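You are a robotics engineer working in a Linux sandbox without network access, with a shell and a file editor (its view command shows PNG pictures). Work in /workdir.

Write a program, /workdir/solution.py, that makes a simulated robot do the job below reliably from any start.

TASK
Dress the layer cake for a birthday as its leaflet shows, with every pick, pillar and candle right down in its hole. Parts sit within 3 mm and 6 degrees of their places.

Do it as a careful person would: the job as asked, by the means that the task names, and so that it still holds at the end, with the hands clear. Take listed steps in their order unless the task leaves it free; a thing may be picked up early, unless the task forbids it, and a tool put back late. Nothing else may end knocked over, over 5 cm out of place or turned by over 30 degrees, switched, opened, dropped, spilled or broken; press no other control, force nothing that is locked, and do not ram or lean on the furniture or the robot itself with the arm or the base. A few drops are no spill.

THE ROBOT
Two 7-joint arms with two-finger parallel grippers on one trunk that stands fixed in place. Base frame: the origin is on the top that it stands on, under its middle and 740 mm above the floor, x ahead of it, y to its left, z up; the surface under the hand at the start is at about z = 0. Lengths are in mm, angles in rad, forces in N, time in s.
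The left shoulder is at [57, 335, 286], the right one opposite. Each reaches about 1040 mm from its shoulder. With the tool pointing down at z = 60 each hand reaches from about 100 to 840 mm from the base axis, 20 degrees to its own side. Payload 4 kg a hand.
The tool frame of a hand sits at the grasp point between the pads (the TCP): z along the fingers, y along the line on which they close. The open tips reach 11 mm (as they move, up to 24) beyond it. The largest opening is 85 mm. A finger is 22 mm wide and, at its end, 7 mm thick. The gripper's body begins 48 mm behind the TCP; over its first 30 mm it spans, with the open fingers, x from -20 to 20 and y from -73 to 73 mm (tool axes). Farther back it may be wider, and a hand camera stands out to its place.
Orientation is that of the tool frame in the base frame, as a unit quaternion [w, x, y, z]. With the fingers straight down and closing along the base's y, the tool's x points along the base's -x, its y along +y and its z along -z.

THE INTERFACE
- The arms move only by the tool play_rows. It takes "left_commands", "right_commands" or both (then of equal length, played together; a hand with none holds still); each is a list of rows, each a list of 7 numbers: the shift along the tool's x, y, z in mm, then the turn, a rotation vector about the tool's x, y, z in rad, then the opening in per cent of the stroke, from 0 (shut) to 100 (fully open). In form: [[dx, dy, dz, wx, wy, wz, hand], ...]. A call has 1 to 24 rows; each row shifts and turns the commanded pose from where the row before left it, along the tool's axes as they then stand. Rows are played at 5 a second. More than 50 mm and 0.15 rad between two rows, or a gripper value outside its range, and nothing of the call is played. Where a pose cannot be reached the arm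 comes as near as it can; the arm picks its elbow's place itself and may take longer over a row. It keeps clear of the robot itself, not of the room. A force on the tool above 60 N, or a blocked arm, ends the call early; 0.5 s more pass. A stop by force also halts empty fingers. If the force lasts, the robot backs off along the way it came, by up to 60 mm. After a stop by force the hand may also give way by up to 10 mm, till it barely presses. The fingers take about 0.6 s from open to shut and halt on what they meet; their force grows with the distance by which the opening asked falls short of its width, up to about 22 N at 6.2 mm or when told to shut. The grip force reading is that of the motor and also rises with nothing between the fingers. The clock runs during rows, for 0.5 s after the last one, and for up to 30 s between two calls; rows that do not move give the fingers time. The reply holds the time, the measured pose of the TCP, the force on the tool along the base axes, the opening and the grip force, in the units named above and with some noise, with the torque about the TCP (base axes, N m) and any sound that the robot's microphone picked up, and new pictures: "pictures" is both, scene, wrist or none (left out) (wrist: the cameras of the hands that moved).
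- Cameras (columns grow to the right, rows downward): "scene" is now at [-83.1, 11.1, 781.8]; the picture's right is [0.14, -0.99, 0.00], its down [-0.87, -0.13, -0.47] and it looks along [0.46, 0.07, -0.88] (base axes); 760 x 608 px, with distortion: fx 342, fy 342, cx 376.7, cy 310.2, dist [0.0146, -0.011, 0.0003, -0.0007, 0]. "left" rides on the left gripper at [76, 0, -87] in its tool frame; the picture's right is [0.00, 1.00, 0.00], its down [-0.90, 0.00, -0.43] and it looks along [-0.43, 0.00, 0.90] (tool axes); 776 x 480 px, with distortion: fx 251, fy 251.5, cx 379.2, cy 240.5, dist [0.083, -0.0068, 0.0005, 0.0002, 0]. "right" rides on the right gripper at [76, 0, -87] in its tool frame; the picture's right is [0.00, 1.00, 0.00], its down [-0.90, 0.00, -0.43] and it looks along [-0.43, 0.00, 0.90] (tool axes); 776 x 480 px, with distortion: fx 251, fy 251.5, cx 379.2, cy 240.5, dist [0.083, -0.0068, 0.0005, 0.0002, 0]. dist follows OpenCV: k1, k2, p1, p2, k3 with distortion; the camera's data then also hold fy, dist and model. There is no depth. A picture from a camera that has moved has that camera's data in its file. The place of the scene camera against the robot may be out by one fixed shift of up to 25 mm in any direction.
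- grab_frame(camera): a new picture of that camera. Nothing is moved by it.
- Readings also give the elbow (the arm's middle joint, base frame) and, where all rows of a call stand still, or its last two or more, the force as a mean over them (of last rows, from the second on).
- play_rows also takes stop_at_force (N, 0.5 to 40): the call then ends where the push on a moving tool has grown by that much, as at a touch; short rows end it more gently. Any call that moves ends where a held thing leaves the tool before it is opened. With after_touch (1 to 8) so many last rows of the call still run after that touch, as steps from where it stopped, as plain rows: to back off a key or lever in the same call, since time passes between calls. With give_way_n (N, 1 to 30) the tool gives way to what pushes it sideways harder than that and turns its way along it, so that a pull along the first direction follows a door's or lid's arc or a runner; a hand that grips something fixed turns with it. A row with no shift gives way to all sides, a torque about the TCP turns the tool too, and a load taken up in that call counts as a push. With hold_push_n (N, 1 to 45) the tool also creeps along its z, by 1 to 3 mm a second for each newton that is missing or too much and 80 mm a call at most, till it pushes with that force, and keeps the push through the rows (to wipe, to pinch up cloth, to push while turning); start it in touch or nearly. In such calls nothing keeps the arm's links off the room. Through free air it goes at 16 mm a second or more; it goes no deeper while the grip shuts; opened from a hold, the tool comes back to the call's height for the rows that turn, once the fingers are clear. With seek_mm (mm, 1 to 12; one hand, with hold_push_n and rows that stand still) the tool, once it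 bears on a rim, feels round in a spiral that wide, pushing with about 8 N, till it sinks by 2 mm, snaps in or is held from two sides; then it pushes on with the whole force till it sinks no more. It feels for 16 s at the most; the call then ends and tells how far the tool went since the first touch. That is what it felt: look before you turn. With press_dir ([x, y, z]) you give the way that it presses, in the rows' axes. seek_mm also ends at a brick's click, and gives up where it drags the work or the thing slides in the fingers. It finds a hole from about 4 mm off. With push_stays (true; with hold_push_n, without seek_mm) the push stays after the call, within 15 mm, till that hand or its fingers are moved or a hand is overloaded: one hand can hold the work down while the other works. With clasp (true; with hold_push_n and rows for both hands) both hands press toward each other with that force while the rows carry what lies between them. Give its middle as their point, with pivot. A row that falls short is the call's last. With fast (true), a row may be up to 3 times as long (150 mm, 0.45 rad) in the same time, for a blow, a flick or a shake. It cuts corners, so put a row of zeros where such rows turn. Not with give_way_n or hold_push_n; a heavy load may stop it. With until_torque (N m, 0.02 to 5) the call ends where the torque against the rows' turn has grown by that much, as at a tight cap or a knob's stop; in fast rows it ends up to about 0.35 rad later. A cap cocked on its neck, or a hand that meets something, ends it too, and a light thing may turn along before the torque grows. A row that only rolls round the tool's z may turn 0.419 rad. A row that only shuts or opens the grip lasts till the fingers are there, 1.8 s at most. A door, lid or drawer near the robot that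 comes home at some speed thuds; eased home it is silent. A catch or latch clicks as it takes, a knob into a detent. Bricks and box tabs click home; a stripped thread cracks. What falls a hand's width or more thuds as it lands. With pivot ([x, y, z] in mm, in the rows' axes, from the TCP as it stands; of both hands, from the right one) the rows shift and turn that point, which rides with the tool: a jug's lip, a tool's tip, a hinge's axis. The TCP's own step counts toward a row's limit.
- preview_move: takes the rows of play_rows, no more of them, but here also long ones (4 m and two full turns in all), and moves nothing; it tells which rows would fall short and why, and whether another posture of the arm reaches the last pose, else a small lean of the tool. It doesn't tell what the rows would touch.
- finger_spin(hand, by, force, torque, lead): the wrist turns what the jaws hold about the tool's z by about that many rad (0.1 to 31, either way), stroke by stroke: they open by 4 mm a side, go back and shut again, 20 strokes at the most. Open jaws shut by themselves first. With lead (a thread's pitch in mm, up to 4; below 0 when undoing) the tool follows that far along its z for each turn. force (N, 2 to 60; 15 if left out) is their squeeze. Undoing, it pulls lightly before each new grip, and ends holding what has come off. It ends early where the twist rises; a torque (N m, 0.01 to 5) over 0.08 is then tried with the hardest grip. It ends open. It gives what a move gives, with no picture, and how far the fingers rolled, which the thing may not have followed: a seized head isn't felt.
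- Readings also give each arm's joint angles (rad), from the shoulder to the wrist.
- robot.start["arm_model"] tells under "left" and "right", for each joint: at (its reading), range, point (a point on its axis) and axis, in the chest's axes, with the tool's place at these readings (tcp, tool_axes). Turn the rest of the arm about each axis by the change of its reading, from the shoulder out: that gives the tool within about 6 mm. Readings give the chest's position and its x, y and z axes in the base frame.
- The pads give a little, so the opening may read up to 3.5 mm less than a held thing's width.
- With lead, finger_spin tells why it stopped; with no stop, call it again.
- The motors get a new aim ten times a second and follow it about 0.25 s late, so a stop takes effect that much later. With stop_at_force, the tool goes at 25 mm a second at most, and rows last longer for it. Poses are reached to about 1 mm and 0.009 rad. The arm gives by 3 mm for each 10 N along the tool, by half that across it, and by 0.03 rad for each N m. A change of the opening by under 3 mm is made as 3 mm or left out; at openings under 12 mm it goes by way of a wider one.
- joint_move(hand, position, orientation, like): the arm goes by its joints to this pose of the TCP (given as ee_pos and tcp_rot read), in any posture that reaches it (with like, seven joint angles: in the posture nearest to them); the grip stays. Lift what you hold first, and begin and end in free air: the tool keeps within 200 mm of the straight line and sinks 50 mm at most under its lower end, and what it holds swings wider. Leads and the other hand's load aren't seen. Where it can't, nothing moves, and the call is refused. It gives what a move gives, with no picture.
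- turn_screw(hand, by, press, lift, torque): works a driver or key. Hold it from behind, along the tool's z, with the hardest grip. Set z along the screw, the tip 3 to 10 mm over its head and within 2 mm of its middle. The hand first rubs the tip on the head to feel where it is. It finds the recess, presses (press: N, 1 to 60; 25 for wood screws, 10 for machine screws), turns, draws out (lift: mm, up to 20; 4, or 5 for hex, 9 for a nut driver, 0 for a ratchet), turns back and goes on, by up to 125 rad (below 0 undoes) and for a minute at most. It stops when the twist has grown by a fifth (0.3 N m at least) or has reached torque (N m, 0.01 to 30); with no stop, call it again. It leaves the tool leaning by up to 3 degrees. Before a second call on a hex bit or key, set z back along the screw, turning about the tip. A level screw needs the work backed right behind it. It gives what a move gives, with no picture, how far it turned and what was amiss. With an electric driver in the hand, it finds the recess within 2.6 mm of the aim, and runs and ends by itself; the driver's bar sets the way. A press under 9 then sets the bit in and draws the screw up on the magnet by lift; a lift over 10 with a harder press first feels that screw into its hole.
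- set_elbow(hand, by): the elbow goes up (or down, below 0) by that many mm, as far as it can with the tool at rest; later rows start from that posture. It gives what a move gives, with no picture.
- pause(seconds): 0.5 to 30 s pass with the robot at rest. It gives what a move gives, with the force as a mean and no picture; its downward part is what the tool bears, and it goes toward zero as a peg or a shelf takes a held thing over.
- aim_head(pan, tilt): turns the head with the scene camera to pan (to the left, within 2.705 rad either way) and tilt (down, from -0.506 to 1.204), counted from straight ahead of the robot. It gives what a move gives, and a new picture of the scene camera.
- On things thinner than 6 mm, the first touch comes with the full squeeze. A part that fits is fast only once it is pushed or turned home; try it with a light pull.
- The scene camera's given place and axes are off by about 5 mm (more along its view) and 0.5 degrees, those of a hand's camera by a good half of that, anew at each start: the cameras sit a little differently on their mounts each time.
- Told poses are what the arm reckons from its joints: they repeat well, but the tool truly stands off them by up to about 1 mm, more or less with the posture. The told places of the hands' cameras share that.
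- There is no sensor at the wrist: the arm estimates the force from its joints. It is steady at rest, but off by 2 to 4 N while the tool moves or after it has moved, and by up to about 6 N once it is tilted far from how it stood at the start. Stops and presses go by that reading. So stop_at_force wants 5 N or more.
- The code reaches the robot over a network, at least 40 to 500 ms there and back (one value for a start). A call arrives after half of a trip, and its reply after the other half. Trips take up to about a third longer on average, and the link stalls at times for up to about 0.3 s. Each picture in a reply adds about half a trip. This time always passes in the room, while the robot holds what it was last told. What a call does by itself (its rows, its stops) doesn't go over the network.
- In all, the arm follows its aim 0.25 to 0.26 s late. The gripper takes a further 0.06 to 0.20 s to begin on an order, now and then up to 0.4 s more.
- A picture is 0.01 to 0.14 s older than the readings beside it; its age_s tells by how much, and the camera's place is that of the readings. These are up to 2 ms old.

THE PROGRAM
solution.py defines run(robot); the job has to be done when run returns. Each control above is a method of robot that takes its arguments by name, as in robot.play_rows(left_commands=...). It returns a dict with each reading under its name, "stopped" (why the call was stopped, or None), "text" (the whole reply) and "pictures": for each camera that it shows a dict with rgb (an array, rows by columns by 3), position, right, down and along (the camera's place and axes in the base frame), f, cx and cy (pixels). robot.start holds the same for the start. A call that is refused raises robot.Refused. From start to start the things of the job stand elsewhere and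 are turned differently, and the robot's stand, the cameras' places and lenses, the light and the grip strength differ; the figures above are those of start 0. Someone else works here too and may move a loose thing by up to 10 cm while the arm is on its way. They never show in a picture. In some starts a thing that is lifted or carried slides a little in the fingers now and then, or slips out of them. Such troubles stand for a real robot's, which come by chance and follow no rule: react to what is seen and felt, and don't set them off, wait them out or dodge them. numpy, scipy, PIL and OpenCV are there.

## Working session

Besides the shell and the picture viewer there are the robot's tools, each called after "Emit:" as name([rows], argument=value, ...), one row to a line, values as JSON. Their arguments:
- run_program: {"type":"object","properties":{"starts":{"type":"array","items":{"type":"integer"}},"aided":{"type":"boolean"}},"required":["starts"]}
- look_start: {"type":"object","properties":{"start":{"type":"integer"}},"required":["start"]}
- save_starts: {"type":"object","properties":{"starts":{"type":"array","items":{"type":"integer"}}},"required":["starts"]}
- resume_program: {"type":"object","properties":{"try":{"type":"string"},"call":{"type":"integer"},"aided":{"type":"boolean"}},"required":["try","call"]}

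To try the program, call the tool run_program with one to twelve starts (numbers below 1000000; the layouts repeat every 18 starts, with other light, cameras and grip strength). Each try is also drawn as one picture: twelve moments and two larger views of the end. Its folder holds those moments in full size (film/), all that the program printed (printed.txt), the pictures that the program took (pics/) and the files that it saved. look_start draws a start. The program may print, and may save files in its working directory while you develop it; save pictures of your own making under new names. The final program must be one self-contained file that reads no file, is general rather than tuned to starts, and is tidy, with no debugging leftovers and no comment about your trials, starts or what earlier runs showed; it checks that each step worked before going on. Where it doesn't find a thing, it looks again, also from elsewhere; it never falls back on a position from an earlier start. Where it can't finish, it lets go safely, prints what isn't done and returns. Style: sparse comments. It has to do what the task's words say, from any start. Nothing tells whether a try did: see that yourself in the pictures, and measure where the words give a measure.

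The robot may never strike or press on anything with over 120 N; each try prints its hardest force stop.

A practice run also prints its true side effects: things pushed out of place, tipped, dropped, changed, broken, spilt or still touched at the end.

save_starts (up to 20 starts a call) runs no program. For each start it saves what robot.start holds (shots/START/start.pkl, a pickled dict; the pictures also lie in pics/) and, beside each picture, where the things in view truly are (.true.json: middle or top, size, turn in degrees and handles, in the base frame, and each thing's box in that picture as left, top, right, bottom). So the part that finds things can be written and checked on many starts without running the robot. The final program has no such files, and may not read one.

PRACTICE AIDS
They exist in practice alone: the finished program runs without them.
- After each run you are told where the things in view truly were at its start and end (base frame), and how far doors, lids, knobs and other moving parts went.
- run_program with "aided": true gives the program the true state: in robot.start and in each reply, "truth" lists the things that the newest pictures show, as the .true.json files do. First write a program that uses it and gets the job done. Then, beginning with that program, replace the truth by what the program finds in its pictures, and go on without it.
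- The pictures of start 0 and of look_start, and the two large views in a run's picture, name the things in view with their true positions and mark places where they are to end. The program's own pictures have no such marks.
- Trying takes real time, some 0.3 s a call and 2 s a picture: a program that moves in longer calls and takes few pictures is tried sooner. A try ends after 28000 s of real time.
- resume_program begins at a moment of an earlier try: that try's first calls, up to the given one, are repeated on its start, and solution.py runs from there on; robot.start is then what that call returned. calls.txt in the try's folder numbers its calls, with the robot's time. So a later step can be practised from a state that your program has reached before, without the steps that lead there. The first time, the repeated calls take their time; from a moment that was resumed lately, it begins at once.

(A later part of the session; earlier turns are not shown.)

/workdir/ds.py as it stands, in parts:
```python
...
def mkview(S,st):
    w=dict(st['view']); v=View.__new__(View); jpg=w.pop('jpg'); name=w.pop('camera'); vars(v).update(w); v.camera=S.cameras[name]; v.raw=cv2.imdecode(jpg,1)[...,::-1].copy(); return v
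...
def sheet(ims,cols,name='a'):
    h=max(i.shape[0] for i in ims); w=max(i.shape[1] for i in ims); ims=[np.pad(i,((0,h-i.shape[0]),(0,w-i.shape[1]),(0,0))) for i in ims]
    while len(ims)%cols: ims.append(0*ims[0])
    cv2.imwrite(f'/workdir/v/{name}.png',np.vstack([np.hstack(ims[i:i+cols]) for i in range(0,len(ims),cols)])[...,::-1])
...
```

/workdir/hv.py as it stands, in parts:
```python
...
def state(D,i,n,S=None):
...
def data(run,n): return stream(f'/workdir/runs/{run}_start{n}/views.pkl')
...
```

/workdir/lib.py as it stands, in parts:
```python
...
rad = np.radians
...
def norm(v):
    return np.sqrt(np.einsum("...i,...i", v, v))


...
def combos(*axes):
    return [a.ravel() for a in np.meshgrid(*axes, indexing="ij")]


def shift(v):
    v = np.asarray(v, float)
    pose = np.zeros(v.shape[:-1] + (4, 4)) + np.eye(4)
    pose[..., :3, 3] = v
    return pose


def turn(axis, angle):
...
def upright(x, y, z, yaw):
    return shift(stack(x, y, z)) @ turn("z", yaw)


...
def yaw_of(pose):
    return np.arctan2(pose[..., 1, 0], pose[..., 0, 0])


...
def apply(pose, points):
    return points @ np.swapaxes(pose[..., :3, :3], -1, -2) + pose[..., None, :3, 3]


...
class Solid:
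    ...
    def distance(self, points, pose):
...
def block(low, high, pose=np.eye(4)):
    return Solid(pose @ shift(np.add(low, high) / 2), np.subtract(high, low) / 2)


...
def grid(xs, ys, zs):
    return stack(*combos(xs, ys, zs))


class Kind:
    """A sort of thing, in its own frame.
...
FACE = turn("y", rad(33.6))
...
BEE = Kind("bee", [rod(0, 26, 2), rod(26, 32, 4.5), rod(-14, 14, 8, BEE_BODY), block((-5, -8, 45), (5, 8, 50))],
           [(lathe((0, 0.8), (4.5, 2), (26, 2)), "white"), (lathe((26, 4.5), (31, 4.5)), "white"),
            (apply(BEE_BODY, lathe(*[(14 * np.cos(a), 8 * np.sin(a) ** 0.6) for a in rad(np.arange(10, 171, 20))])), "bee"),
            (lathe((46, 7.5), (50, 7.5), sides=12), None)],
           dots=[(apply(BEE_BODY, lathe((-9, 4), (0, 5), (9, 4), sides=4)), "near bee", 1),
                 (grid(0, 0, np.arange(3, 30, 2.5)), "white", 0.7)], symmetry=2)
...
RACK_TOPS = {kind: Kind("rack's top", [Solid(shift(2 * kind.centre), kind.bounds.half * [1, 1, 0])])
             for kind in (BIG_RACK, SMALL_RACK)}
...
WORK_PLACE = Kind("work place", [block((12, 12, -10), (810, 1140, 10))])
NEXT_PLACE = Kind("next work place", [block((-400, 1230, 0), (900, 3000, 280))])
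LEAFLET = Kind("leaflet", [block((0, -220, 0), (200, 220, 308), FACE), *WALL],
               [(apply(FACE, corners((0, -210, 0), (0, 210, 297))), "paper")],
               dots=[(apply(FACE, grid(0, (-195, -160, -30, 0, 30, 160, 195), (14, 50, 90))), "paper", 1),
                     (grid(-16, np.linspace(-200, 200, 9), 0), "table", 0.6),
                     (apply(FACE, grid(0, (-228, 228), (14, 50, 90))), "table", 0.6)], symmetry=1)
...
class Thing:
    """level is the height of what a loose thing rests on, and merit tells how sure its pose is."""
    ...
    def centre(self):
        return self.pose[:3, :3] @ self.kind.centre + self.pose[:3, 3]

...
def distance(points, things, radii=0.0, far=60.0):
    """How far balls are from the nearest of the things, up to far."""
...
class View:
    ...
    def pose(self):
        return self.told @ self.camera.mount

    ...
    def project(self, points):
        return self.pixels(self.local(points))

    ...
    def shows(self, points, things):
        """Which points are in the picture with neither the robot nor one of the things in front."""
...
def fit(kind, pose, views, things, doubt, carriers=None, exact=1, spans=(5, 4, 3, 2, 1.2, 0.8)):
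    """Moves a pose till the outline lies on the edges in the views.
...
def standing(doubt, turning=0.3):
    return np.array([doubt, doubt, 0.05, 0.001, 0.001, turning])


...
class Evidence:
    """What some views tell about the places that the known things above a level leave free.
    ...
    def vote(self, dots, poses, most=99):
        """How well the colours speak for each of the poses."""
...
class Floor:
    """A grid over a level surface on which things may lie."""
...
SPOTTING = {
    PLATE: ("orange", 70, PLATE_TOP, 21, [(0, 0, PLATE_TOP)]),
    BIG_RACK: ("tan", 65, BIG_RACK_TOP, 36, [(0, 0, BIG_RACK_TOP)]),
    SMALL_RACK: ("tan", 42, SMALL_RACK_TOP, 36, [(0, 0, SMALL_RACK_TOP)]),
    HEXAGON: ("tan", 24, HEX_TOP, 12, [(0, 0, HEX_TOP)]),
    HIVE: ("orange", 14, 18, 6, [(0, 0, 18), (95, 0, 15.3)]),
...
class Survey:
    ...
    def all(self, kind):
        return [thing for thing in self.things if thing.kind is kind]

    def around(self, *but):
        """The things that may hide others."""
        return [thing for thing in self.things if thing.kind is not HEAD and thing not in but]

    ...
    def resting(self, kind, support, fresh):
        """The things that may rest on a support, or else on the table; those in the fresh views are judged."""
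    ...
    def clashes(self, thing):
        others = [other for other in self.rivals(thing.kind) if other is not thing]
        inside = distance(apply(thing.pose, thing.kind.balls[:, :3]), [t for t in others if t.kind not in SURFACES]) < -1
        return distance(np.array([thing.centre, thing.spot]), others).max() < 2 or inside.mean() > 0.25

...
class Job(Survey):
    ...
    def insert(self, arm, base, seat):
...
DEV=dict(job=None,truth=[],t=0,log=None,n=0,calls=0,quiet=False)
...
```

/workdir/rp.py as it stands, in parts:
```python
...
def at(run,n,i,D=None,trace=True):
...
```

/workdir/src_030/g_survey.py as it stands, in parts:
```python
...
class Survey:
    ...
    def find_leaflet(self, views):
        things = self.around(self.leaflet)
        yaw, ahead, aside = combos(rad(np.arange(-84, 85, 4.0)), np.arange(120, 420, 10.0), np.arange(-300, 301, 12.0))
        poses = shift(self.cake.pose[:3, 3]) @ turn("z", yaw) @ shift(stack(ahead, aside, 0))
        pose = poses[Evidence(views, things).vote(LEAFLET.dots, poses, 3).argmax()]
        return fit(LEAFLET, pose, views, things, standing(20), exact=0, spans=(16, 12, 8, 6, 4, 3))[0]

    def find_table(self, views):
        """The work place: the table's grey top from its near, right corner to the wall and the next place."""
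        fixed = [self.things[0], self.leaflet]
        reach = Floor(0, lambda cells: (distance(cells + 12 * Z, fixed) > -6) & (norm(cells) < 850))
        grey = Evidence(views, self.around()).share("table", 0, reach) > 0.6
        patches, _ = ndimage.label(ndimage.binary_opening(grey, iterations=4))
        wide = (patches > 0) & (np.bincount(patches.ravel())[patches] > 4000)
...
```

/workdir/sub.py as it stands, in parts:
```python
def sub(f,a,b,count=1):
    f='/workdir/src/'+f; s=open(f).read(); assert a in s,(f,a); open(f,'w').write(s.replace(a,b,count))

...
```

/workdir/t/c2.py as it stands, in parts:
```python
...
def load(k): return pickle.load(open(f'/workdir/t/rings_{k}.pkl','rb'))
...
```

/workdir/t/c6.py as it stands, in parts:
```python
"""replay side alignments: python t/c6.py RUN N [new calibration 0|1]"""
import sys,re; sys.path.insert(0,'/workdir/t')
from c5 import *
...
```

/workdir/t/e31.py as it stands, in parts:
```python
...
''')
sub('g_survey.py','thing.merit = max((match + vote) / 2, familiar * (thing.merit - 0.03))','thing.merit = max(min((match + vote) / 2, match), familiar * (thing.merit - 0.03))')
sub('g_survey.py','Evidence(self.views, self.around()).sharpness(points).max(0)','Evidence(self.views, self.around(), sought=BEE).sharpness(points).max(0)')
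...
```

View /workdir/v/a.png

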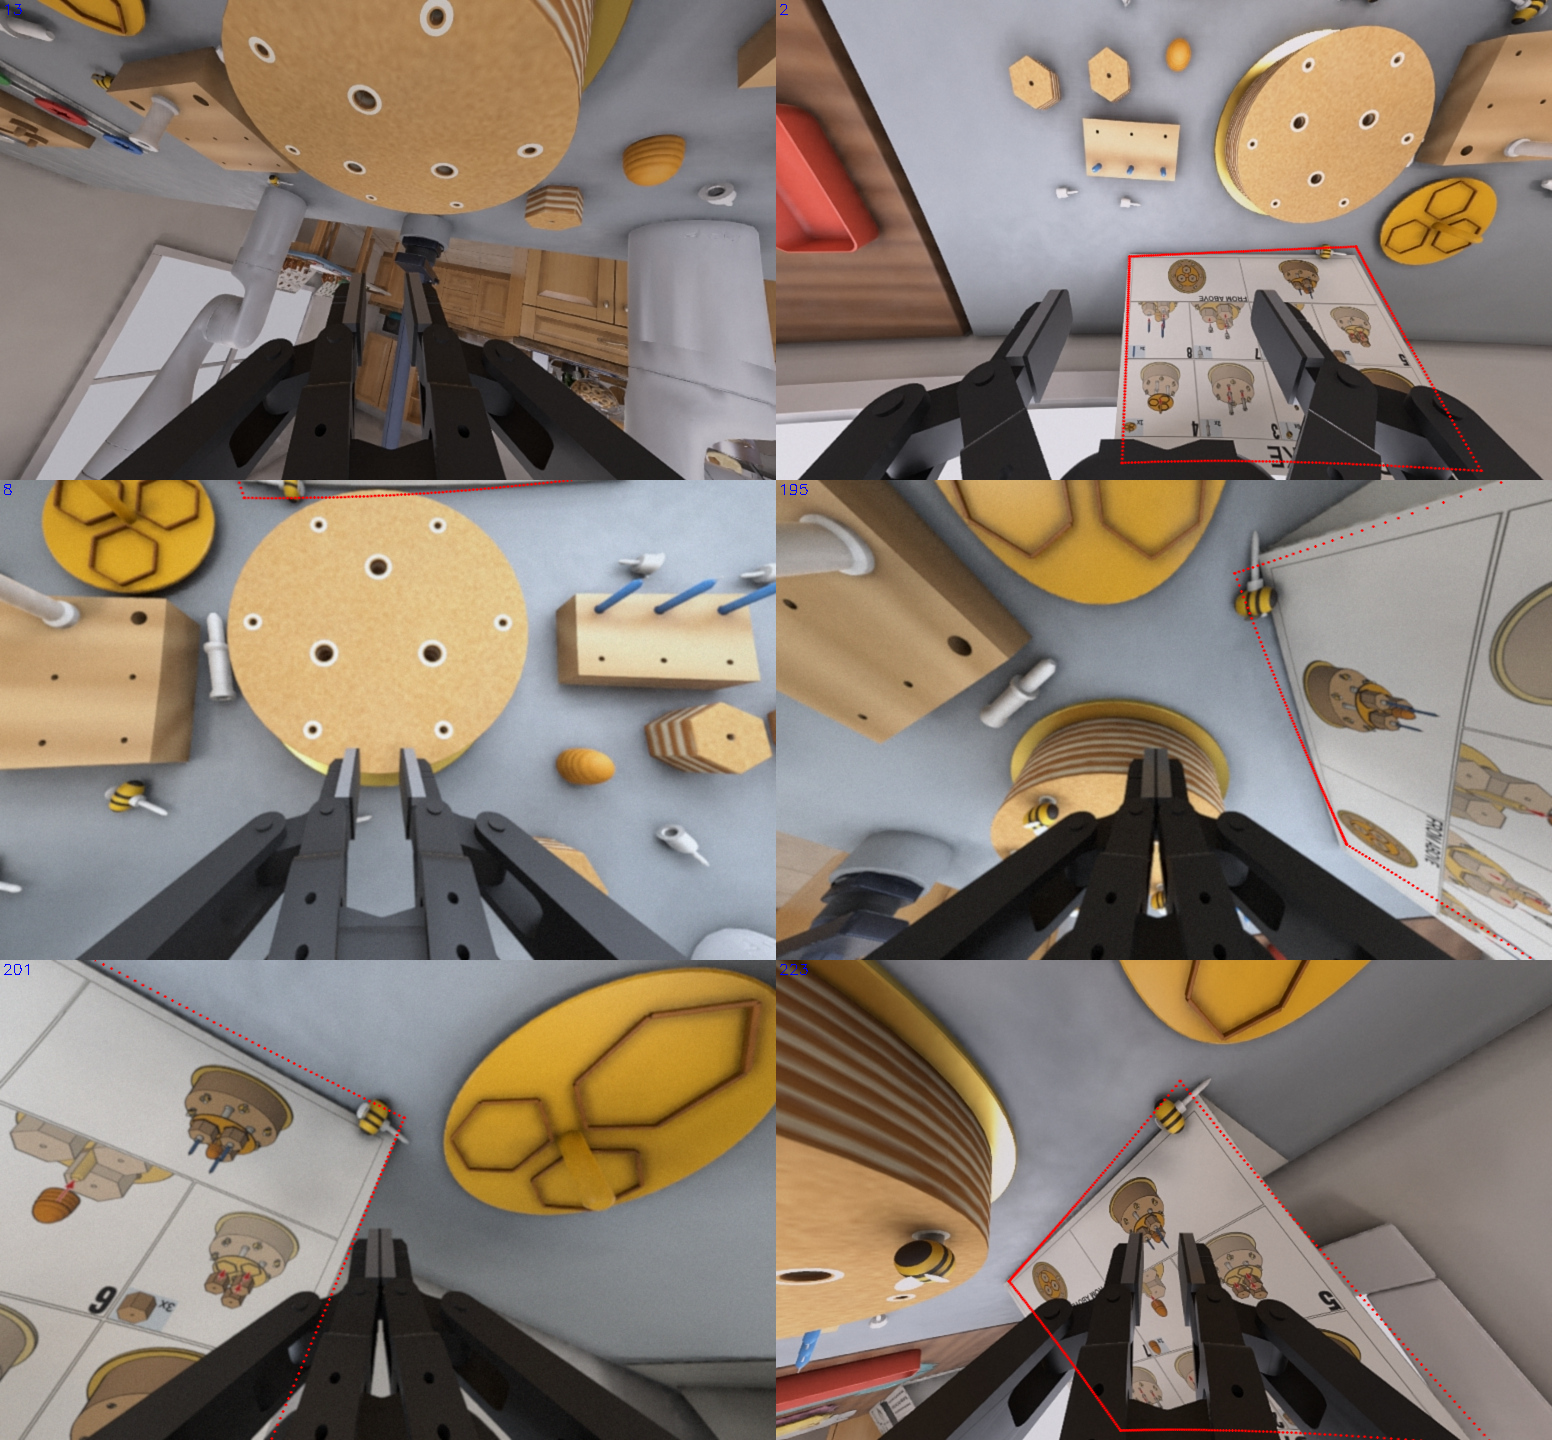

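```bash
cd /workdir && cat > t/lf2.py <<'EOF'
"""leaflet poses across runs; saves the bearing views for quick replays"""
import sys,glob,re,pickle; sys.path.insert(0,'/workdir')
from hv import *
def head(path,k):
    out=[]
    with open(path,'rb') as f:
        for _ in range(k): out.append(pickle.load(f))
    return out
if __name__=='__main__':
  rows=[]
  for f in sorted(glob.glob('/workdir/runs/02[6-9]_start*')+glob.glob('/workdir/runs/03*_start*')):
    n=int(f.split('start')[1]); D=head(f+'/views.pkl',26); S=state(D,25,n); L=S.leaflet
    rows.append((n%18,f[-12:],L.pose[:2,3].round(1),np.degrees(yaw_of(L.pose)).round(1)))
  for r in sorted(rows,key=lambda r:r[0]): print(*r)
EOF
python t/lf2.py; sed -n '/def record/,/^def /p' xlog.py
```

```text
0 026_start108 [541.1   4.5] 0.2
1 026_start109 [542.   -1.2] 0.0
2 026_start110 [536.8 -50.2] 0.9
2 028_start128 [539.6 -44.8] 0.2
2 029_start128 [540.3 -46.8] 0.3
2 029_start146 [539.4 -45.5] -0.0
3 026_start111 [541.2 -97.8] -0.1
4 026_start112 [542.2   4.7] -0.6
4 027_start130 [540.3   0.9] -0.1
4 030_start148 [540.7   2. ] 0.1
5 026_start113 [491.5 -45.5] 0.2
5 027_start131 [484.5 -49.6] 1.9
5 030_start149 [490.2 -44.9] 0.2
6 027_start114 [523.9 -74. ] -0.4
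7 027_start115 [518.8 -65.1] 4.1
7 030_start151 [519.7 -65.3] 4.4
8 027_start116 [540.5   6.4] 0.4
9 028_start117 [ 533.1 -145.6] 0.1
9 029_start117 [ 533.9 -145.4] 0.1
9 029_start135 [ 534.3 -135.4] 0.3
9 030_start153 [ 533.9 -135.1] 0.3
10 027_start118 [488.8 -47.7] -0.3
11 028_start119 [541.9  95.4] 0.3
12 028_start120 [384.8 -95.7] -44.8
12 029_start156 [ 377.2 -104.7] -45.0
13 028_start121 [ 512.3 -152.3] 2.6
13 029_start139 [ 513.5 -152.3] 2.9
14 030_start158 [ 533.3 -102.4] 2.9
15 028_start123 [538.8  50.5] 0.3
17 030_start161 [519.1 -85. ] 0.7
def record(S,views,reply):
    if not DEV['log']: return
    for w in views:
        d={k:v for k,v in vars(w).items() if k not in('rgb','colours','camera','raw')}
        d.update(camera=w.camera.name,jpg=cv2.imencode('.jpg',w.raw[...,::-1],[cv2.IMWRITE_JPEG_QUALITY,97,cv2.IMWRITE_JPEG_SAMPLING_FACTOR,cv2.IMWRITE_JPEG_SAMPLING_FACTOR_444])[1])
        st=dict(view=d,cams={k:dict(vars(c)) for k,c in S.cameras.items()},things=[(kname(t.kind),t.pose.copy(),t.placed) for t in S.things],
                arms=[dict(pose=a.pose,q=a.q,width=a.width,grip=a.grip,held=S.things.index(a.held) if a.held in S.things else None) for a in S.arms],truth=reply.get('truth'),t=DEV['t'])
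        with open('views.pkl','ab') as f: pickle.dump(st,f)
        DEV['n']+=1
def change(a,b,kind):
```

```bash
cd /workdir && cat > t/lf3.py <<'EOF'
"""multi-start leaflet fits"""
import sys,glob,re,pickle,time; sys.path[:0]=['/workdir','/workdir/t']
from hv import *
from lf2 import head
ims=[]
for a in sys.argv[1:]:
    f=glob.glob('/workdir/runs/'+a)[0]; n=int(f.split('start')[1]); D=head(f+'/views.pkl',26); S=state(D,25,n); L=S.leaflet
    k=next(i for i in range(5,26) if D[i]['view']['camera']=='scene'); S.things[:]=S.things[:4]
    V=[mkview(S,d) for d in D[3:k+1]]; things=S.around(L)
    print(a,k,len(V),L.pose[:2,3].round(1),np.degrees(yaw_of(L.pose)).round(1))
    best=None
    for yaw in (0,-3,3,-6):
        for dx in (0,10):
            p,m,c=fit(LEAFLET,L.pose@shift(dx*X)@turn('z',rad(yaw)),V,things,standing(20),exact=0,spans=(8,6,4,3))
            print('   ',yaw,dx,p[:2,3].round(1),np.degrees(yaw_of(p)).round(1),'%.3f %d'%(m,c))
            if best is None or m>best[0]: best=(m,p)
    v=V[-1]; im=v.raw.copy(); c=v.project(apply(L.pose,L.kind.hulls[0][0]).mean(0))
    im=cv2.resize(cv2.getRectSubPix(im,(260,200),tuple(map(float,c))),None,fx=3,fy=3,interpolation=cv2.INTER_CUBIC)
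    for pose,col in ((L.pose,(255,0,0)),(best[1],(0,200,0))):
        P=apply(pose@FACE,np.vstack([grid(0,np.linspace(-210,210,60),(0,297)),grid(0,(-210,210),np.linspace(0,297,40))]))
        for u in (v.project(P)-c+[130,100])*3-.5: cv2.circle(im,tuple((u*16).round().astype(int).tolist()),14,col,-1,cv2.LINE_AA,4)
    cv2.putText(im,a,(2,14),0,.5,(0,0,255),1); ims.append(im)
sheet(ims,2)
EOF
python t/lf3.py 030_start158 030_start151 029_start139 029_start117 029_start156 027_start131
```

```text
030_start158 14 12 [ 533.3 -102.4] 2.9
    0 0 [ 534.6 -105.6] 2.9 0.339 294
    0 10 [ 541.6 -100.3] 1.4 0.428 299
    -3 0 [ 534.5 -101.2] -0.7 0.359 307
    -3 10 [ 539.6 -100.1] -0.2 0.614 299
    3 0 [ 534.2 -101.1] 5.0 0.203 303
    3 10 [ 543.  -103.3] 5.4 0.201 302
    -6 0 [ 538.  -103.7] -1.9 0.340 302
    -6 10 [ 541.2 -106.9] -1.2 0.401 295
030_start151 14 12 [519.7 -65.3] 4.4
    0 0 [519.6 -65.4] 4.4 0.566 277
    0 10 [530.9 -63.4] 4.4 0.503 271
    -3 0 [519.7 -64.6] 1.9 0.397 281
    -3 10 [528.5 -63.1] 1.3 0.349 275
    3 0 [520.7 -66.8] 6.3 0.328 272
    3 10 [530.7 -64.8] 6.5 0.369 277
    -6 0 [521.4 -66.7] -0.0 0.304 276
    -6 10 [528.8 -67.1] -0.1 0.335 278
029_start139 14 12 [ 513.5 -152.3] 2.9
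    0 0 [ 513.  -151.5] 3.0 0.508 271
    0 10 [ 518.9 -150.6] 2.8 0.451 272
    -3 0 [ 514.2 -150.4] 0.3 0.335 266
    -3 10 [ 520.5 -149.4] 0.2 0.293 263
    3 0 [ 513.4 -152.7] 4.3 0.398 262
    3 10 [ 523.5 -152.2] 4.8 0.249 276
    -6 0 [ 514.7 -153.4] -1.9 0.231 263
    -6 10 [ 523.2 -153.5] -1.6 0.263 264
029_start117 14 12 [ 533.9 -145.4] 0.1
    0 0 [ 534.3 -146.3] 0.3 0.468 328
    0 10 [ 540.4 -144.4] -0.0 0.458 331
    -3 0 [ 535.8 -146.5] -2.4 0.216 333
    -3 10 [ 542.2 -145.6] -2.3 0.377 322
    3 0 [ 534.2 -141. ] 1.5 0.375 320
    3 10 [ 544.3 -146.3] 2.4 0.299 322
    -6 0 [ 535.8 -149.1] -4.4 0.181 327
    -6 10 [ 543.2 -145.6] -5.1 0.189 318
029_start156 14 12 [ 377.2 -104.7] -45.0
    0 0 [ 376.5 -105. ] -45.1 0.560 270
    0 10 [ 381.5 -108.2] -44.8 0.286 275
    -3 0 [ 376.9 -104.2] -46.1 0.325 273
    -3 10 [ 383.8 -109.9] -48.3 0.259 278
    3 0 [ 378.9 -104.8] -43.9 0.423 271
    3 10 [ 383.5 -109.9] -42.9 0.304 272
    -6 0 [ 380.5 -103.1] -50.5 0.151 273
    -6 10 [ 390.4 -108.8] -50.8 0.223 275
027_start131 14 12 [484.5 -49.6] 1.9
    0 0 [486.8 -51.1] 1.5 0.360 306
    0 10 [492.4 -49. ] 1.5 0.350 306
    -3 0 [486.2 -47.7] -1.9 0.372 304
    -3 10 [490.6 -51.4] -0.3 0.596 303
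    3 0 [486.4 -49.5] 4.9 0.195 303
    3 10 [495.2 -50. ] 4.0 0.237 306
    -6 0 [487.4 -52.3] -2.2 0.319 301
    -6 10 [493.3 -52.7] -2.6 0.356 296
```

View /workdir/v/a.png

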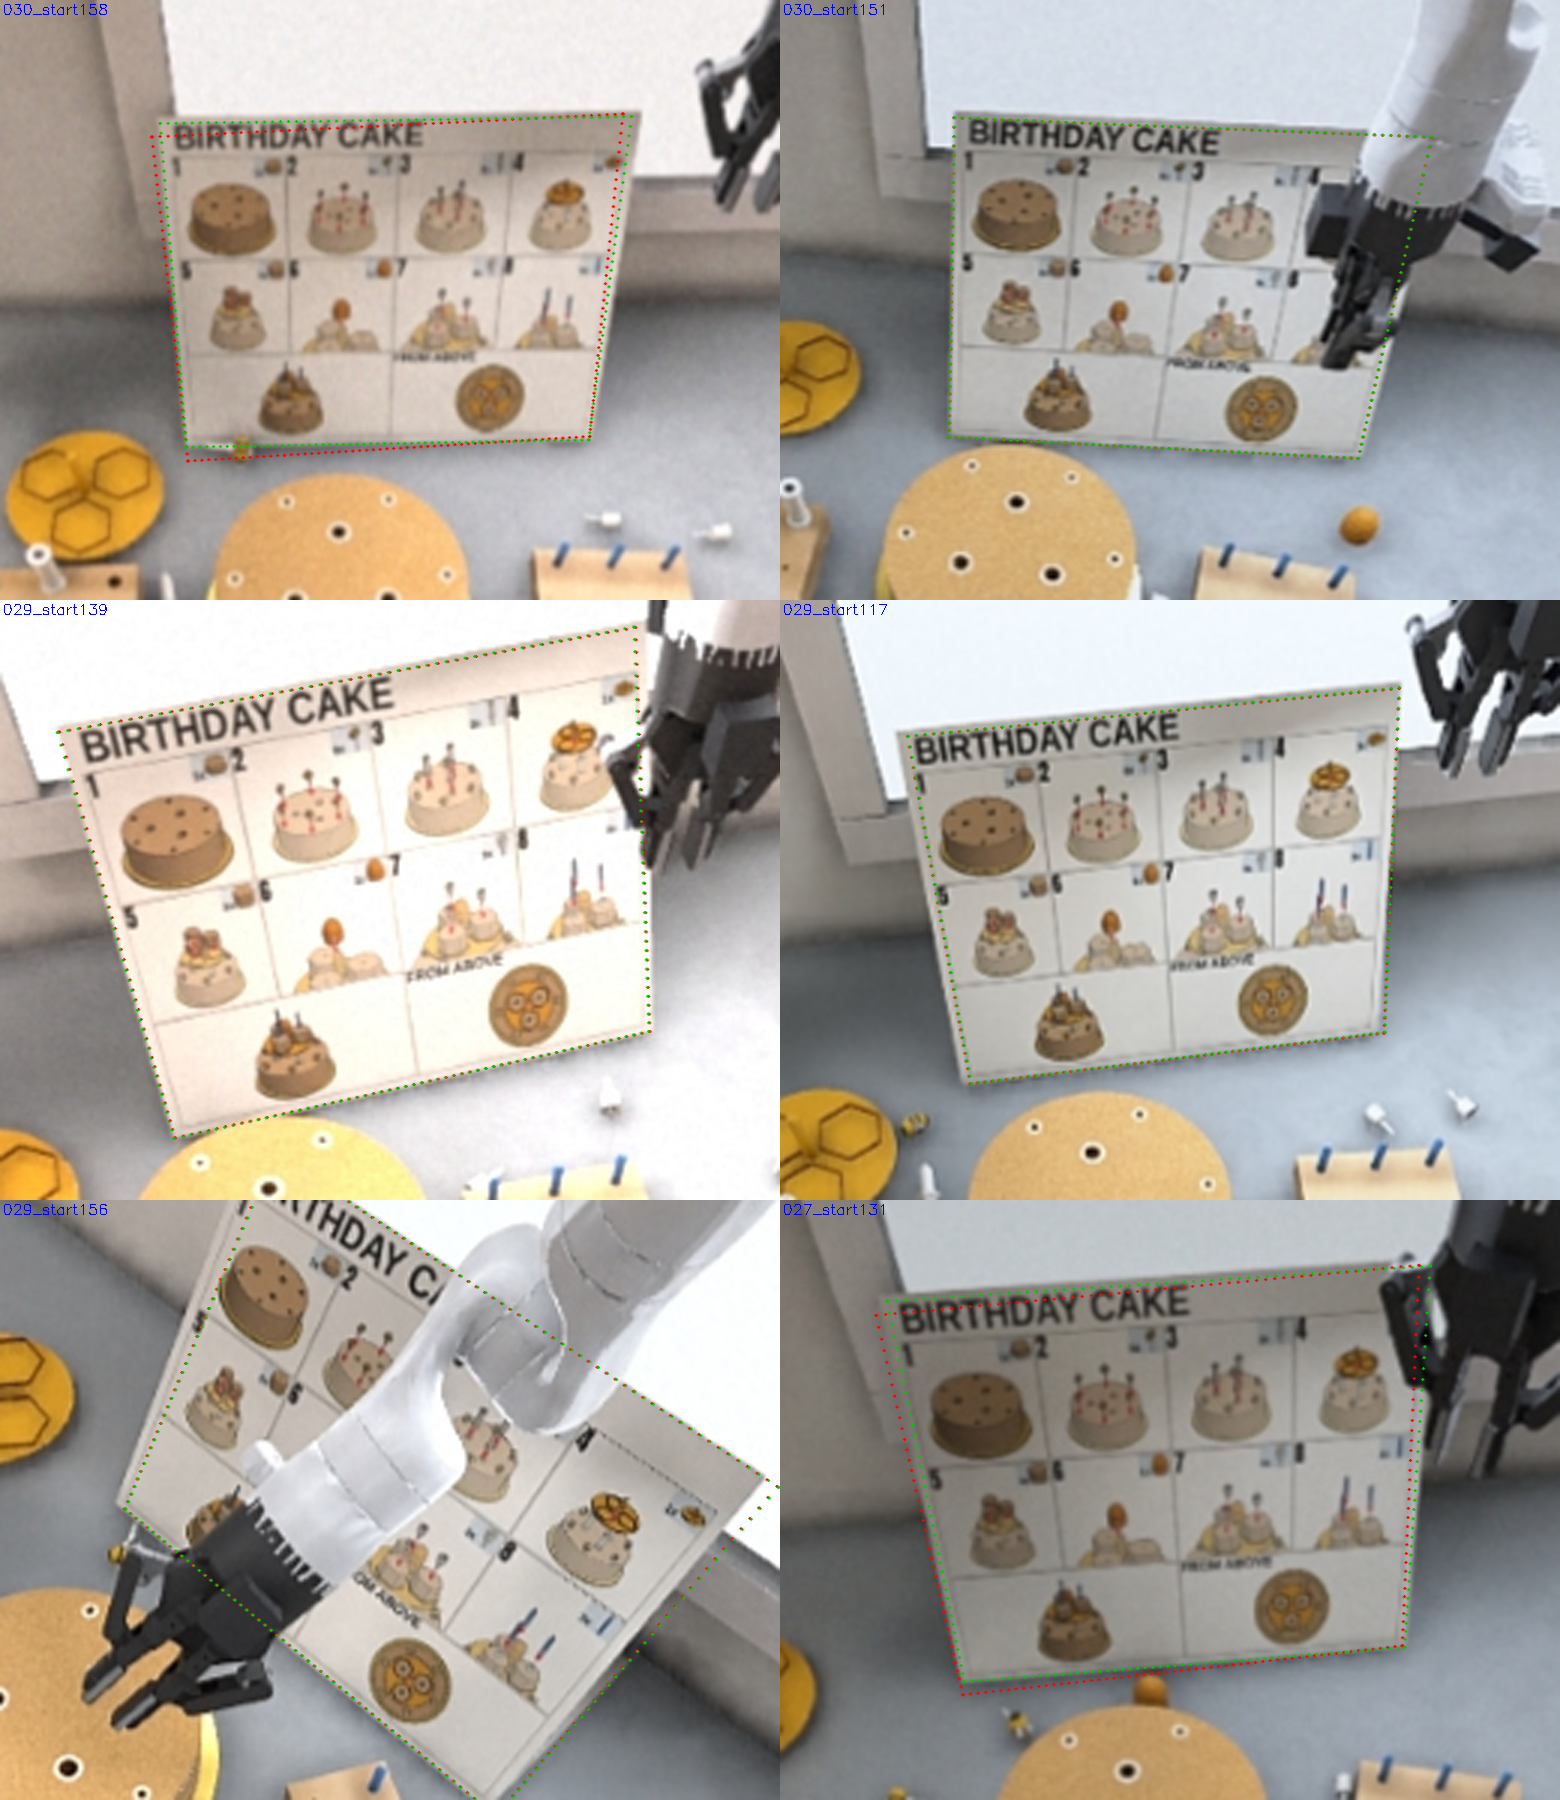

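```bash
cd /workdir && python - <<'EOF'
from sub import *
sub('g_survey.py','''        pose = poses[Evidence(views, things).vote(LEAFLET.dots, poses, 3).argmax()]
        return fit(LEAFLET, pose, views, things, standing(20), exact=0, spans=(16, 12, 8, 6, 4, 3))[0]
''','''        pose = poses[Evidence(views, things).vote(LEAFLET.dots, poses, 3).argmax()]
        pose = fit(LEAFLET, pose, views, things, standing(20), exact=0, spans=(16, 12, 8, 6, 4, 3))[0]
        # The printed frame and the shadow at the foot can hold a fit, so it starts again from all around.
        for scale in (1, 0.7):
            starts = pose @ upright(*(scale * values for values in combos((0, -8, 8), (0, -11, 11), 0, rad([0, -2.7, 2.7]))))
            fits = [fit(LEAFLET, start, views, things, standing(20), exact=0, spans=(7, 5, 3, 3)) for start in starts]
            pose = max(fits, key=lambda found: found[1])[0]
        return pose
''')
EOF
python build.py; cat > t/lf4.py <<'EOF'
"""leaflet poses across runs, refound"""
import sys,glob,re,pickle,time; sys.path[:0]=['/workdir','/workdir/t']
from hv import *
from lf2 import head
fs=sorted(glob.glob('/workdir/runs/02[6-9]_start*')+glob.glob('/workdir/runs/03*_start*'),key=lambda f:int(f.split('start')[1])%18)
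for f in fs[int(sys.argv[1])::2]:
    n=int(f.split('start')[1]); D=head(f+'/views.pkl',26); S=state(D,25,n); L=S.leaflet
    k=next(i for i in range(5,26) if D[i]['view']['camera']=='scene'); S.things[:]=S.things[:4]
    V=[mkview(S,d) for d in D[3:k+1]]; t=time.time(); p=S.find_leaflet(V); t=time.time()-t; p1=S.find_leaflet(V[:1])
    m=[fit(LEAFLET,q,V,S.around(L),standing(.01,1e-4),exact=0,spans=(3,3))[1] for q in (L.pose,p)]
    print('%2d'%(n%18),f[-12:],L.pose[:2,3].round(1),np.degrees(yaw_of(L.pose)).round(1),'->',p[:2,3].round(1),np.degrees(yaw_of(p)).round(1),np.round(m,2),'%.1fs'%t,'| scene',p1[:2,3].round(1),np.degrees(yaw_of(p1)).round(1),flush=True)
EOF
export OMP_NUM_THREADS=1 OPENBLAS_NUM_THREADS=1; python t/lf4.py 0 > /tmp/a0 2>&1 & python t/lf4.py 1 > /tmp/a1 2>&1; wait; cat /tmp/a0 /tmp/a1 | sort -n
```

```text
 0 026_start108 [541.1   4.5] 0.2 -> [540.1   3.5] 0.1 [0.47 0.49] 9.4s | scene [534.3   0.9] -0.1
 1 026_start109 [542.   -1.2] 0.0 -> [541.2   3.9] 0.1 [0.39 0.45] 9.8s | scene [534.    0.6] -0.0
 2 026_start110 [536.8 -50.2] 0.9 -> [538.9 -50.8] -0.0 [0.36 0.33] 2.9s | scene [530.5 -48.3] -1.6
 2 028_start128 [539.6 -44.8] 0.2 -> [543.3 -46.9] 0.0 [0.37 0.36] 9.8s | scene [535.9 -49.1] -0.2
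 2 029_start128 [540.3 -46.8] 0.3 -> [540.3 -53.3] -0.4 [0.37 0.42] 2.9s | scene [535.3 -50.3] -0.3
 2 029_start146 [539.4 -45.5] -0.0 -> [539.6 -48. ] -0.1 [0.37 0.4 ] 9.7s | scene [534.7 -50.1] -0.3
 3 026_start111 [541.2 -97.8] -0.1 -> [543.2 -98.9] 0.2 [0.56 0.48] 2.7s | scene [545.  -98.1] 0.0
 4 026_start112 [542.2   4.7] -0.6 -> [540.8  -0.6] -0.7 [0.42 0.37] 2.5s | scene [534.1   1.6] -0.5
 4 027_start130 [540.3   0.9] -0.1 -> [543.5  -1.8] -0.2 [0.39 0.4 ] 2.6s | scene [534.9   0.1] 0.1
 4 030_start148 [540.7   2. ] 0.1 -> [540.5   2.1] 0.1 [0.54 0.52] 2.8s | scene [543.6  -5.4] 0.2
 5 026_start113 [491.5 -45.5] 0.2 -> [493.7 -53.5] -0.0 [0.48 0.4 ] 2.9s | scene [494.3 -46.7] 0.1
 5 027_start131 [484.5 -49.6] 1.9 -> [491.4 -55.1] -0.3 [0.28 0.48] 2.9s | scene [483.7 -50.6] -0.1
 5 030_start149 [490.2 -44.9] 0.2 -> [489.1 -47.6] 0.0 [0.42 0.46] 3.0s | scene [484.2 -50.3] 0.2
 6 027_start114 [523.9 -74. ] -0.4 -> [521.9 -76.3] -0.7 [0.44 0.41] 10.5s | scene [515.7 -78.1] -0.7
 7 027_start115 [518.8 -65.1] 4.1 -> [520.3 -64.8] 4.1 [0.56 0.51] 9.9s | scene [511.7 -67.1] 3.9
 7 030_start151 [519.7 -65.3] 4.4 -> [520.4 -65.1] 4.0 [0.56 0.51] 9.7s | scene [514.7 -66.9] 4.1
 8 027_start116 [540.5   6.4] 0.4 -> [542.2   2.5] -0.1 [0.33 0.43] 3.1s | scene [533.1   0.6] -0.2
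 9 028_start117 [ 533.1 -145.6] 0.1 -> [ 536.1 -135.4] 0.4 [0.45 0.46] 3.2s | scene [ 528.2 -137.5] 0.3
 9 029_start117 [ 533.9 -145.4] 0.1 -> [ 535.9 -135.5] 0.3 [0.42 0.46] 10.5s | scene [ 538.3 -136. ] 0.4
 9 029_start135 [ 534.3 -135.4] 0.3 -> [ 533.5 -136.7] 0.1 [0.49 0.46] 10.3s | scene [ 527.6 -138.1] 0.2
 9 030_start153 [ 533.9 -135.1] 0.3 -> [ 533.  -136.1] 0.1 [0.5  0.47] 11.0s | scene [ 527.4 -137.2] 0.3
10 027_start118 [488.8 -47.7] -0.3 -> [488.3 -48.4] -0.3 [0.45 0.46] 3.2s | scene [493.2 -57.1] -0.3
11 028_start119 [541.9  95.4] 0.3 -> [542.8  94.3] 0.2 [0.46 0.49] 2.7s | scene [534.2  98.3] 0.1
12 028_start120 [384.8 -95.7] -44.8 -> [380.1 -99.5] -45.0 [0.39 0.44] 7.4s | scene [379.  -95.7] -44.7
12 029_start156 [ 377.2 -104.7] -45.0 -> [383.5 -97.9] -44.9 [0.51 0.69] 2.7s | scene [379.8 -96.4] -44.7
13 028_start121 [ 512.3 -152.3] 2.6 -> [ 513.2 -152.4] 2.6 [0.5  0.49] 3.0s | scene [ 508.9 -152.4] 2.4
13 029_start139 [ 513.5 -152.3] 2.9 -> [ 515.7 -151.3] 2.9 [0.47 0.52] 2.8s | scene [ 516.  -150.4] 3.0
14 030_start158 [ 533.3 -102.4] 2.9 -> [ 539.1 -100.4] -0.3 [0.25 0.42] 6.1s | scene [ 534.3 -101. ] -0.3
15 028_start123 [538.8  50.5] 0.3 -> [539.9  53.1] 0.0 [0.31 0.44] 10.4s | scene [534.2  51.4] 0.0
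17 030_start161 [519.1 -85. ] 0.7 -> [518.7 -86.2] 0.5 [0.48 0.46] 3.0s | scene [522.6 -85.2] 0.6
```

```bash
cd /workdir && cat > t/b8.py <<'EOF'
"""replay the search for the bee at the leaflet, with variants"""
import sys,re,time; sys.path.insert(0,'/workdir')
import rp
from hv import *
np.set_printoptions(precision=2,suppress=True,linewidth=220)
lib.DEV['quiet']=True
run,n='030',158; D=data(run,n)[:470]; p=np.array([530,92,9.]); J=rp.at(run,n,30,D)
var=sys.argv[1]
if 'r' in var: SPOTTING[BEE][4].extend([(80,45,11),(80,135,11)])
if 'm' in var: RACK_TOPS[LEAFLET]=Kind('',[block((0,-220,16),(200,220,308),FACE)])
out=[]
for i in range(195,420):
    if D[i]['view']['camera']=='scene': continue
    J=state(D,i,n,J); J.leaflet.pose=upright(539.1,-100.4,0,rad(-.3)); v=mkview(J,D[i])
    if v.scale(p)<.9 or not v.shows(p[None]+8*Z,J.around())[0]: continue
    c=J.all(NEXT_PLACE)[0].pose; fixed=[J.things[0],J.leaflet]
    if not out: J.table=Floor(0,lambda p:(distance(p+12*Z,fixed)>-6)&(norm(p)<850)&(distance(p,[Thing(WORK_PLACE,c)])<0))
    J.views=[v]; L=[l for l in J.resting(BEE,None,1) if distance(l.place,[J.leaflet])<25]
    out.append('%d:'%i+'/'.join('%.2f'%l.merit+('' if norm(l.place-p)<25 else '@%d'%l.place[1])+(' %s%s'%(Thing(BEE,l.pose).centre.round(),'C'*int(J.clashes(Thing(BEE,l.pose)))) if l.merit>.3 else '') for l in L))
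print(var,' '.join(out))
EOF
export OMP_NUM_THREADS=1 OPENBLAS_NUM_THREADS=1; (python t/b8.py x; python t/b8.py r) > /tmp/a0 2>&1 & (python t/b8.py m; python t/b8.py rm) > /tmp/a1 2>&1; wait; cat /tmp/a0 /tmp/a1
```

```text
x 195:0.65 [532.  99.   6.] 197:0.55 [533.  99.   9.] 199:0.39 [531.  99.   6.] 201:0.31 [534.  95.   8.] 219:0.53 [534.  98.   6.] 223:0.31 [536.  86.   8.] 246:0.52 [533. 100.  10.] 248:0.52 [533. 100.   6.] 250:0.58 [534.  98.   6.] 268:0.54 [535.  99.  14.] 281:0.57 [532.  99.  10.] 283:0.53 [532.  98.  10.] 285:0.51 [534.  98.   6.] 322:0.49 [534.  97.   6.] 326:0.57 [532.  99.  10.] 328:0.38 [531.  99.   6.] 338:0.52 [531.  99.  10.] 361:0.62 [531.  98.  10.] 363:0.52 [535.  98.  10.] 365:0.50 [528.  97.  18.] 375:0.56 [532. 100.  10.] 377:0.45 [532. 100.   6.] 400:0.52 [533.  99.   8.] 408:0.48 [534.  99.  14.] 410:0.64 [531.  98.   6.] 412:0.40 [533.  99.   8.]
r 195:0.65 [532.  99.   6.] 197:0.55 [533.  99.   9.] 199:0.40 [533.  99.   9.] 201:0.36 [530.  75.   9.] 219:0.53 [534.  98.   6.] 223:0.31 [536.  86.   8.] 246:0.52 [533. 100.  10.] 248:0.54 [533.  99.   9.] 250:0.58 [534.  98.   6.] 268:0.57 [534.  99.   9.] 281:0.57 [532.  99.  10.] 283:0.53 [532.  98.  10.] 285:0.51 [534.  98.   6.] 322:0.49 [534.  97.   6.] 326:0.57 [532.  99.  10.] 328:0.41 [533.  99.   9.] 338:0.52 [531.  99.  10.] 361:0.62 [531.  98.  10.] 363:0.52 [535.  98.  10.] 365:0.50 [528.  97.  18.] 375:0.56 [532. 100.  10.] 377:0.48 [532.  99.   9.] 400:0.52 [533.  99.   8.] 408:0.49 [533.  99.   9.] 410:0.64 [531.  98.   6.] 412:0.43 [529.  96.  17.]
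m 195:0.73 [532.  99.   6.] 197:0.57 [533.  99.   9.] 199:0.39 [531.  99.   6.] 201:0.63 [532.  99.   8.] 219:0.68 [534.  98.   6.] 223:0.67 [535.  98.   6.] 246:0.53 [533. 100.  10.] 248:0.52 [533. 100.   6.] 250:0.73 [534.  98.   6.] 268:0.63 [534.  98.  10.] 281:0.57 [532.  99.  10.] 283:0.53 [532.  98.  10.] 285:0.69 [533.  99.   8.] 322:0.67 [534.  97.   6.] 326:0.60 [532.  99.  10.] 328:0.42 [531.  99.   6.] 338:0.69 [532.  99.   8.] 361:0.67 [531.  95.   6.] 363:0.56 [535.  98.  10.] 365:0.64 [528.  97.  18.] 375:0.58 [532. 100.  10.] 377:0.53 [530.  95.  17.] 400:0.71 [533.  99.   8.] 408:0.49 [534.  99.  14.] 410:0.64 [531.  98.   6.] 412:0.66 [534.  98.   6.]
rm 195:0.73 [532.  99.   6.] 197:0.57 [533.  99.   9.] 199:0.46 [533.  99.   9.] 201:0.63 [532.  99.   8.] 219:0.68 [534.  98.   6.] 223:0.67 [532.  99.   9.] 246:0.53 [533. 100.  10.] 248:0.57 [533.  99.   9.] 250:0.73 [534.  98.   6.] 268:0.63 [534.  98.  10.] 281:0.57 [532.  99.  10.] 283:0.53 [532.  98.  10.] 285:0.69 [533.  99.   8.] 322:0.67 [534.  97.   6.] 326:0.60 [532.  99.  10.] 328:0.47 [533.  99.   9.] 338:0.69 [532.  99.   8.] 361:0.67 [531.  95.   6.] 363:0.56 [535.  98.  10.] 365:0.64 [532.  99.   9.] 375:0.58 [532. 100.  10.] 377:0.58 [532.  99.   9.] 400:0.71 [533.  99.   8.] 408:0.51 [533.  99.   9.] 410:0.64 [531.  98.   6.] 412:0.66 [534.  98.   6.]
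```

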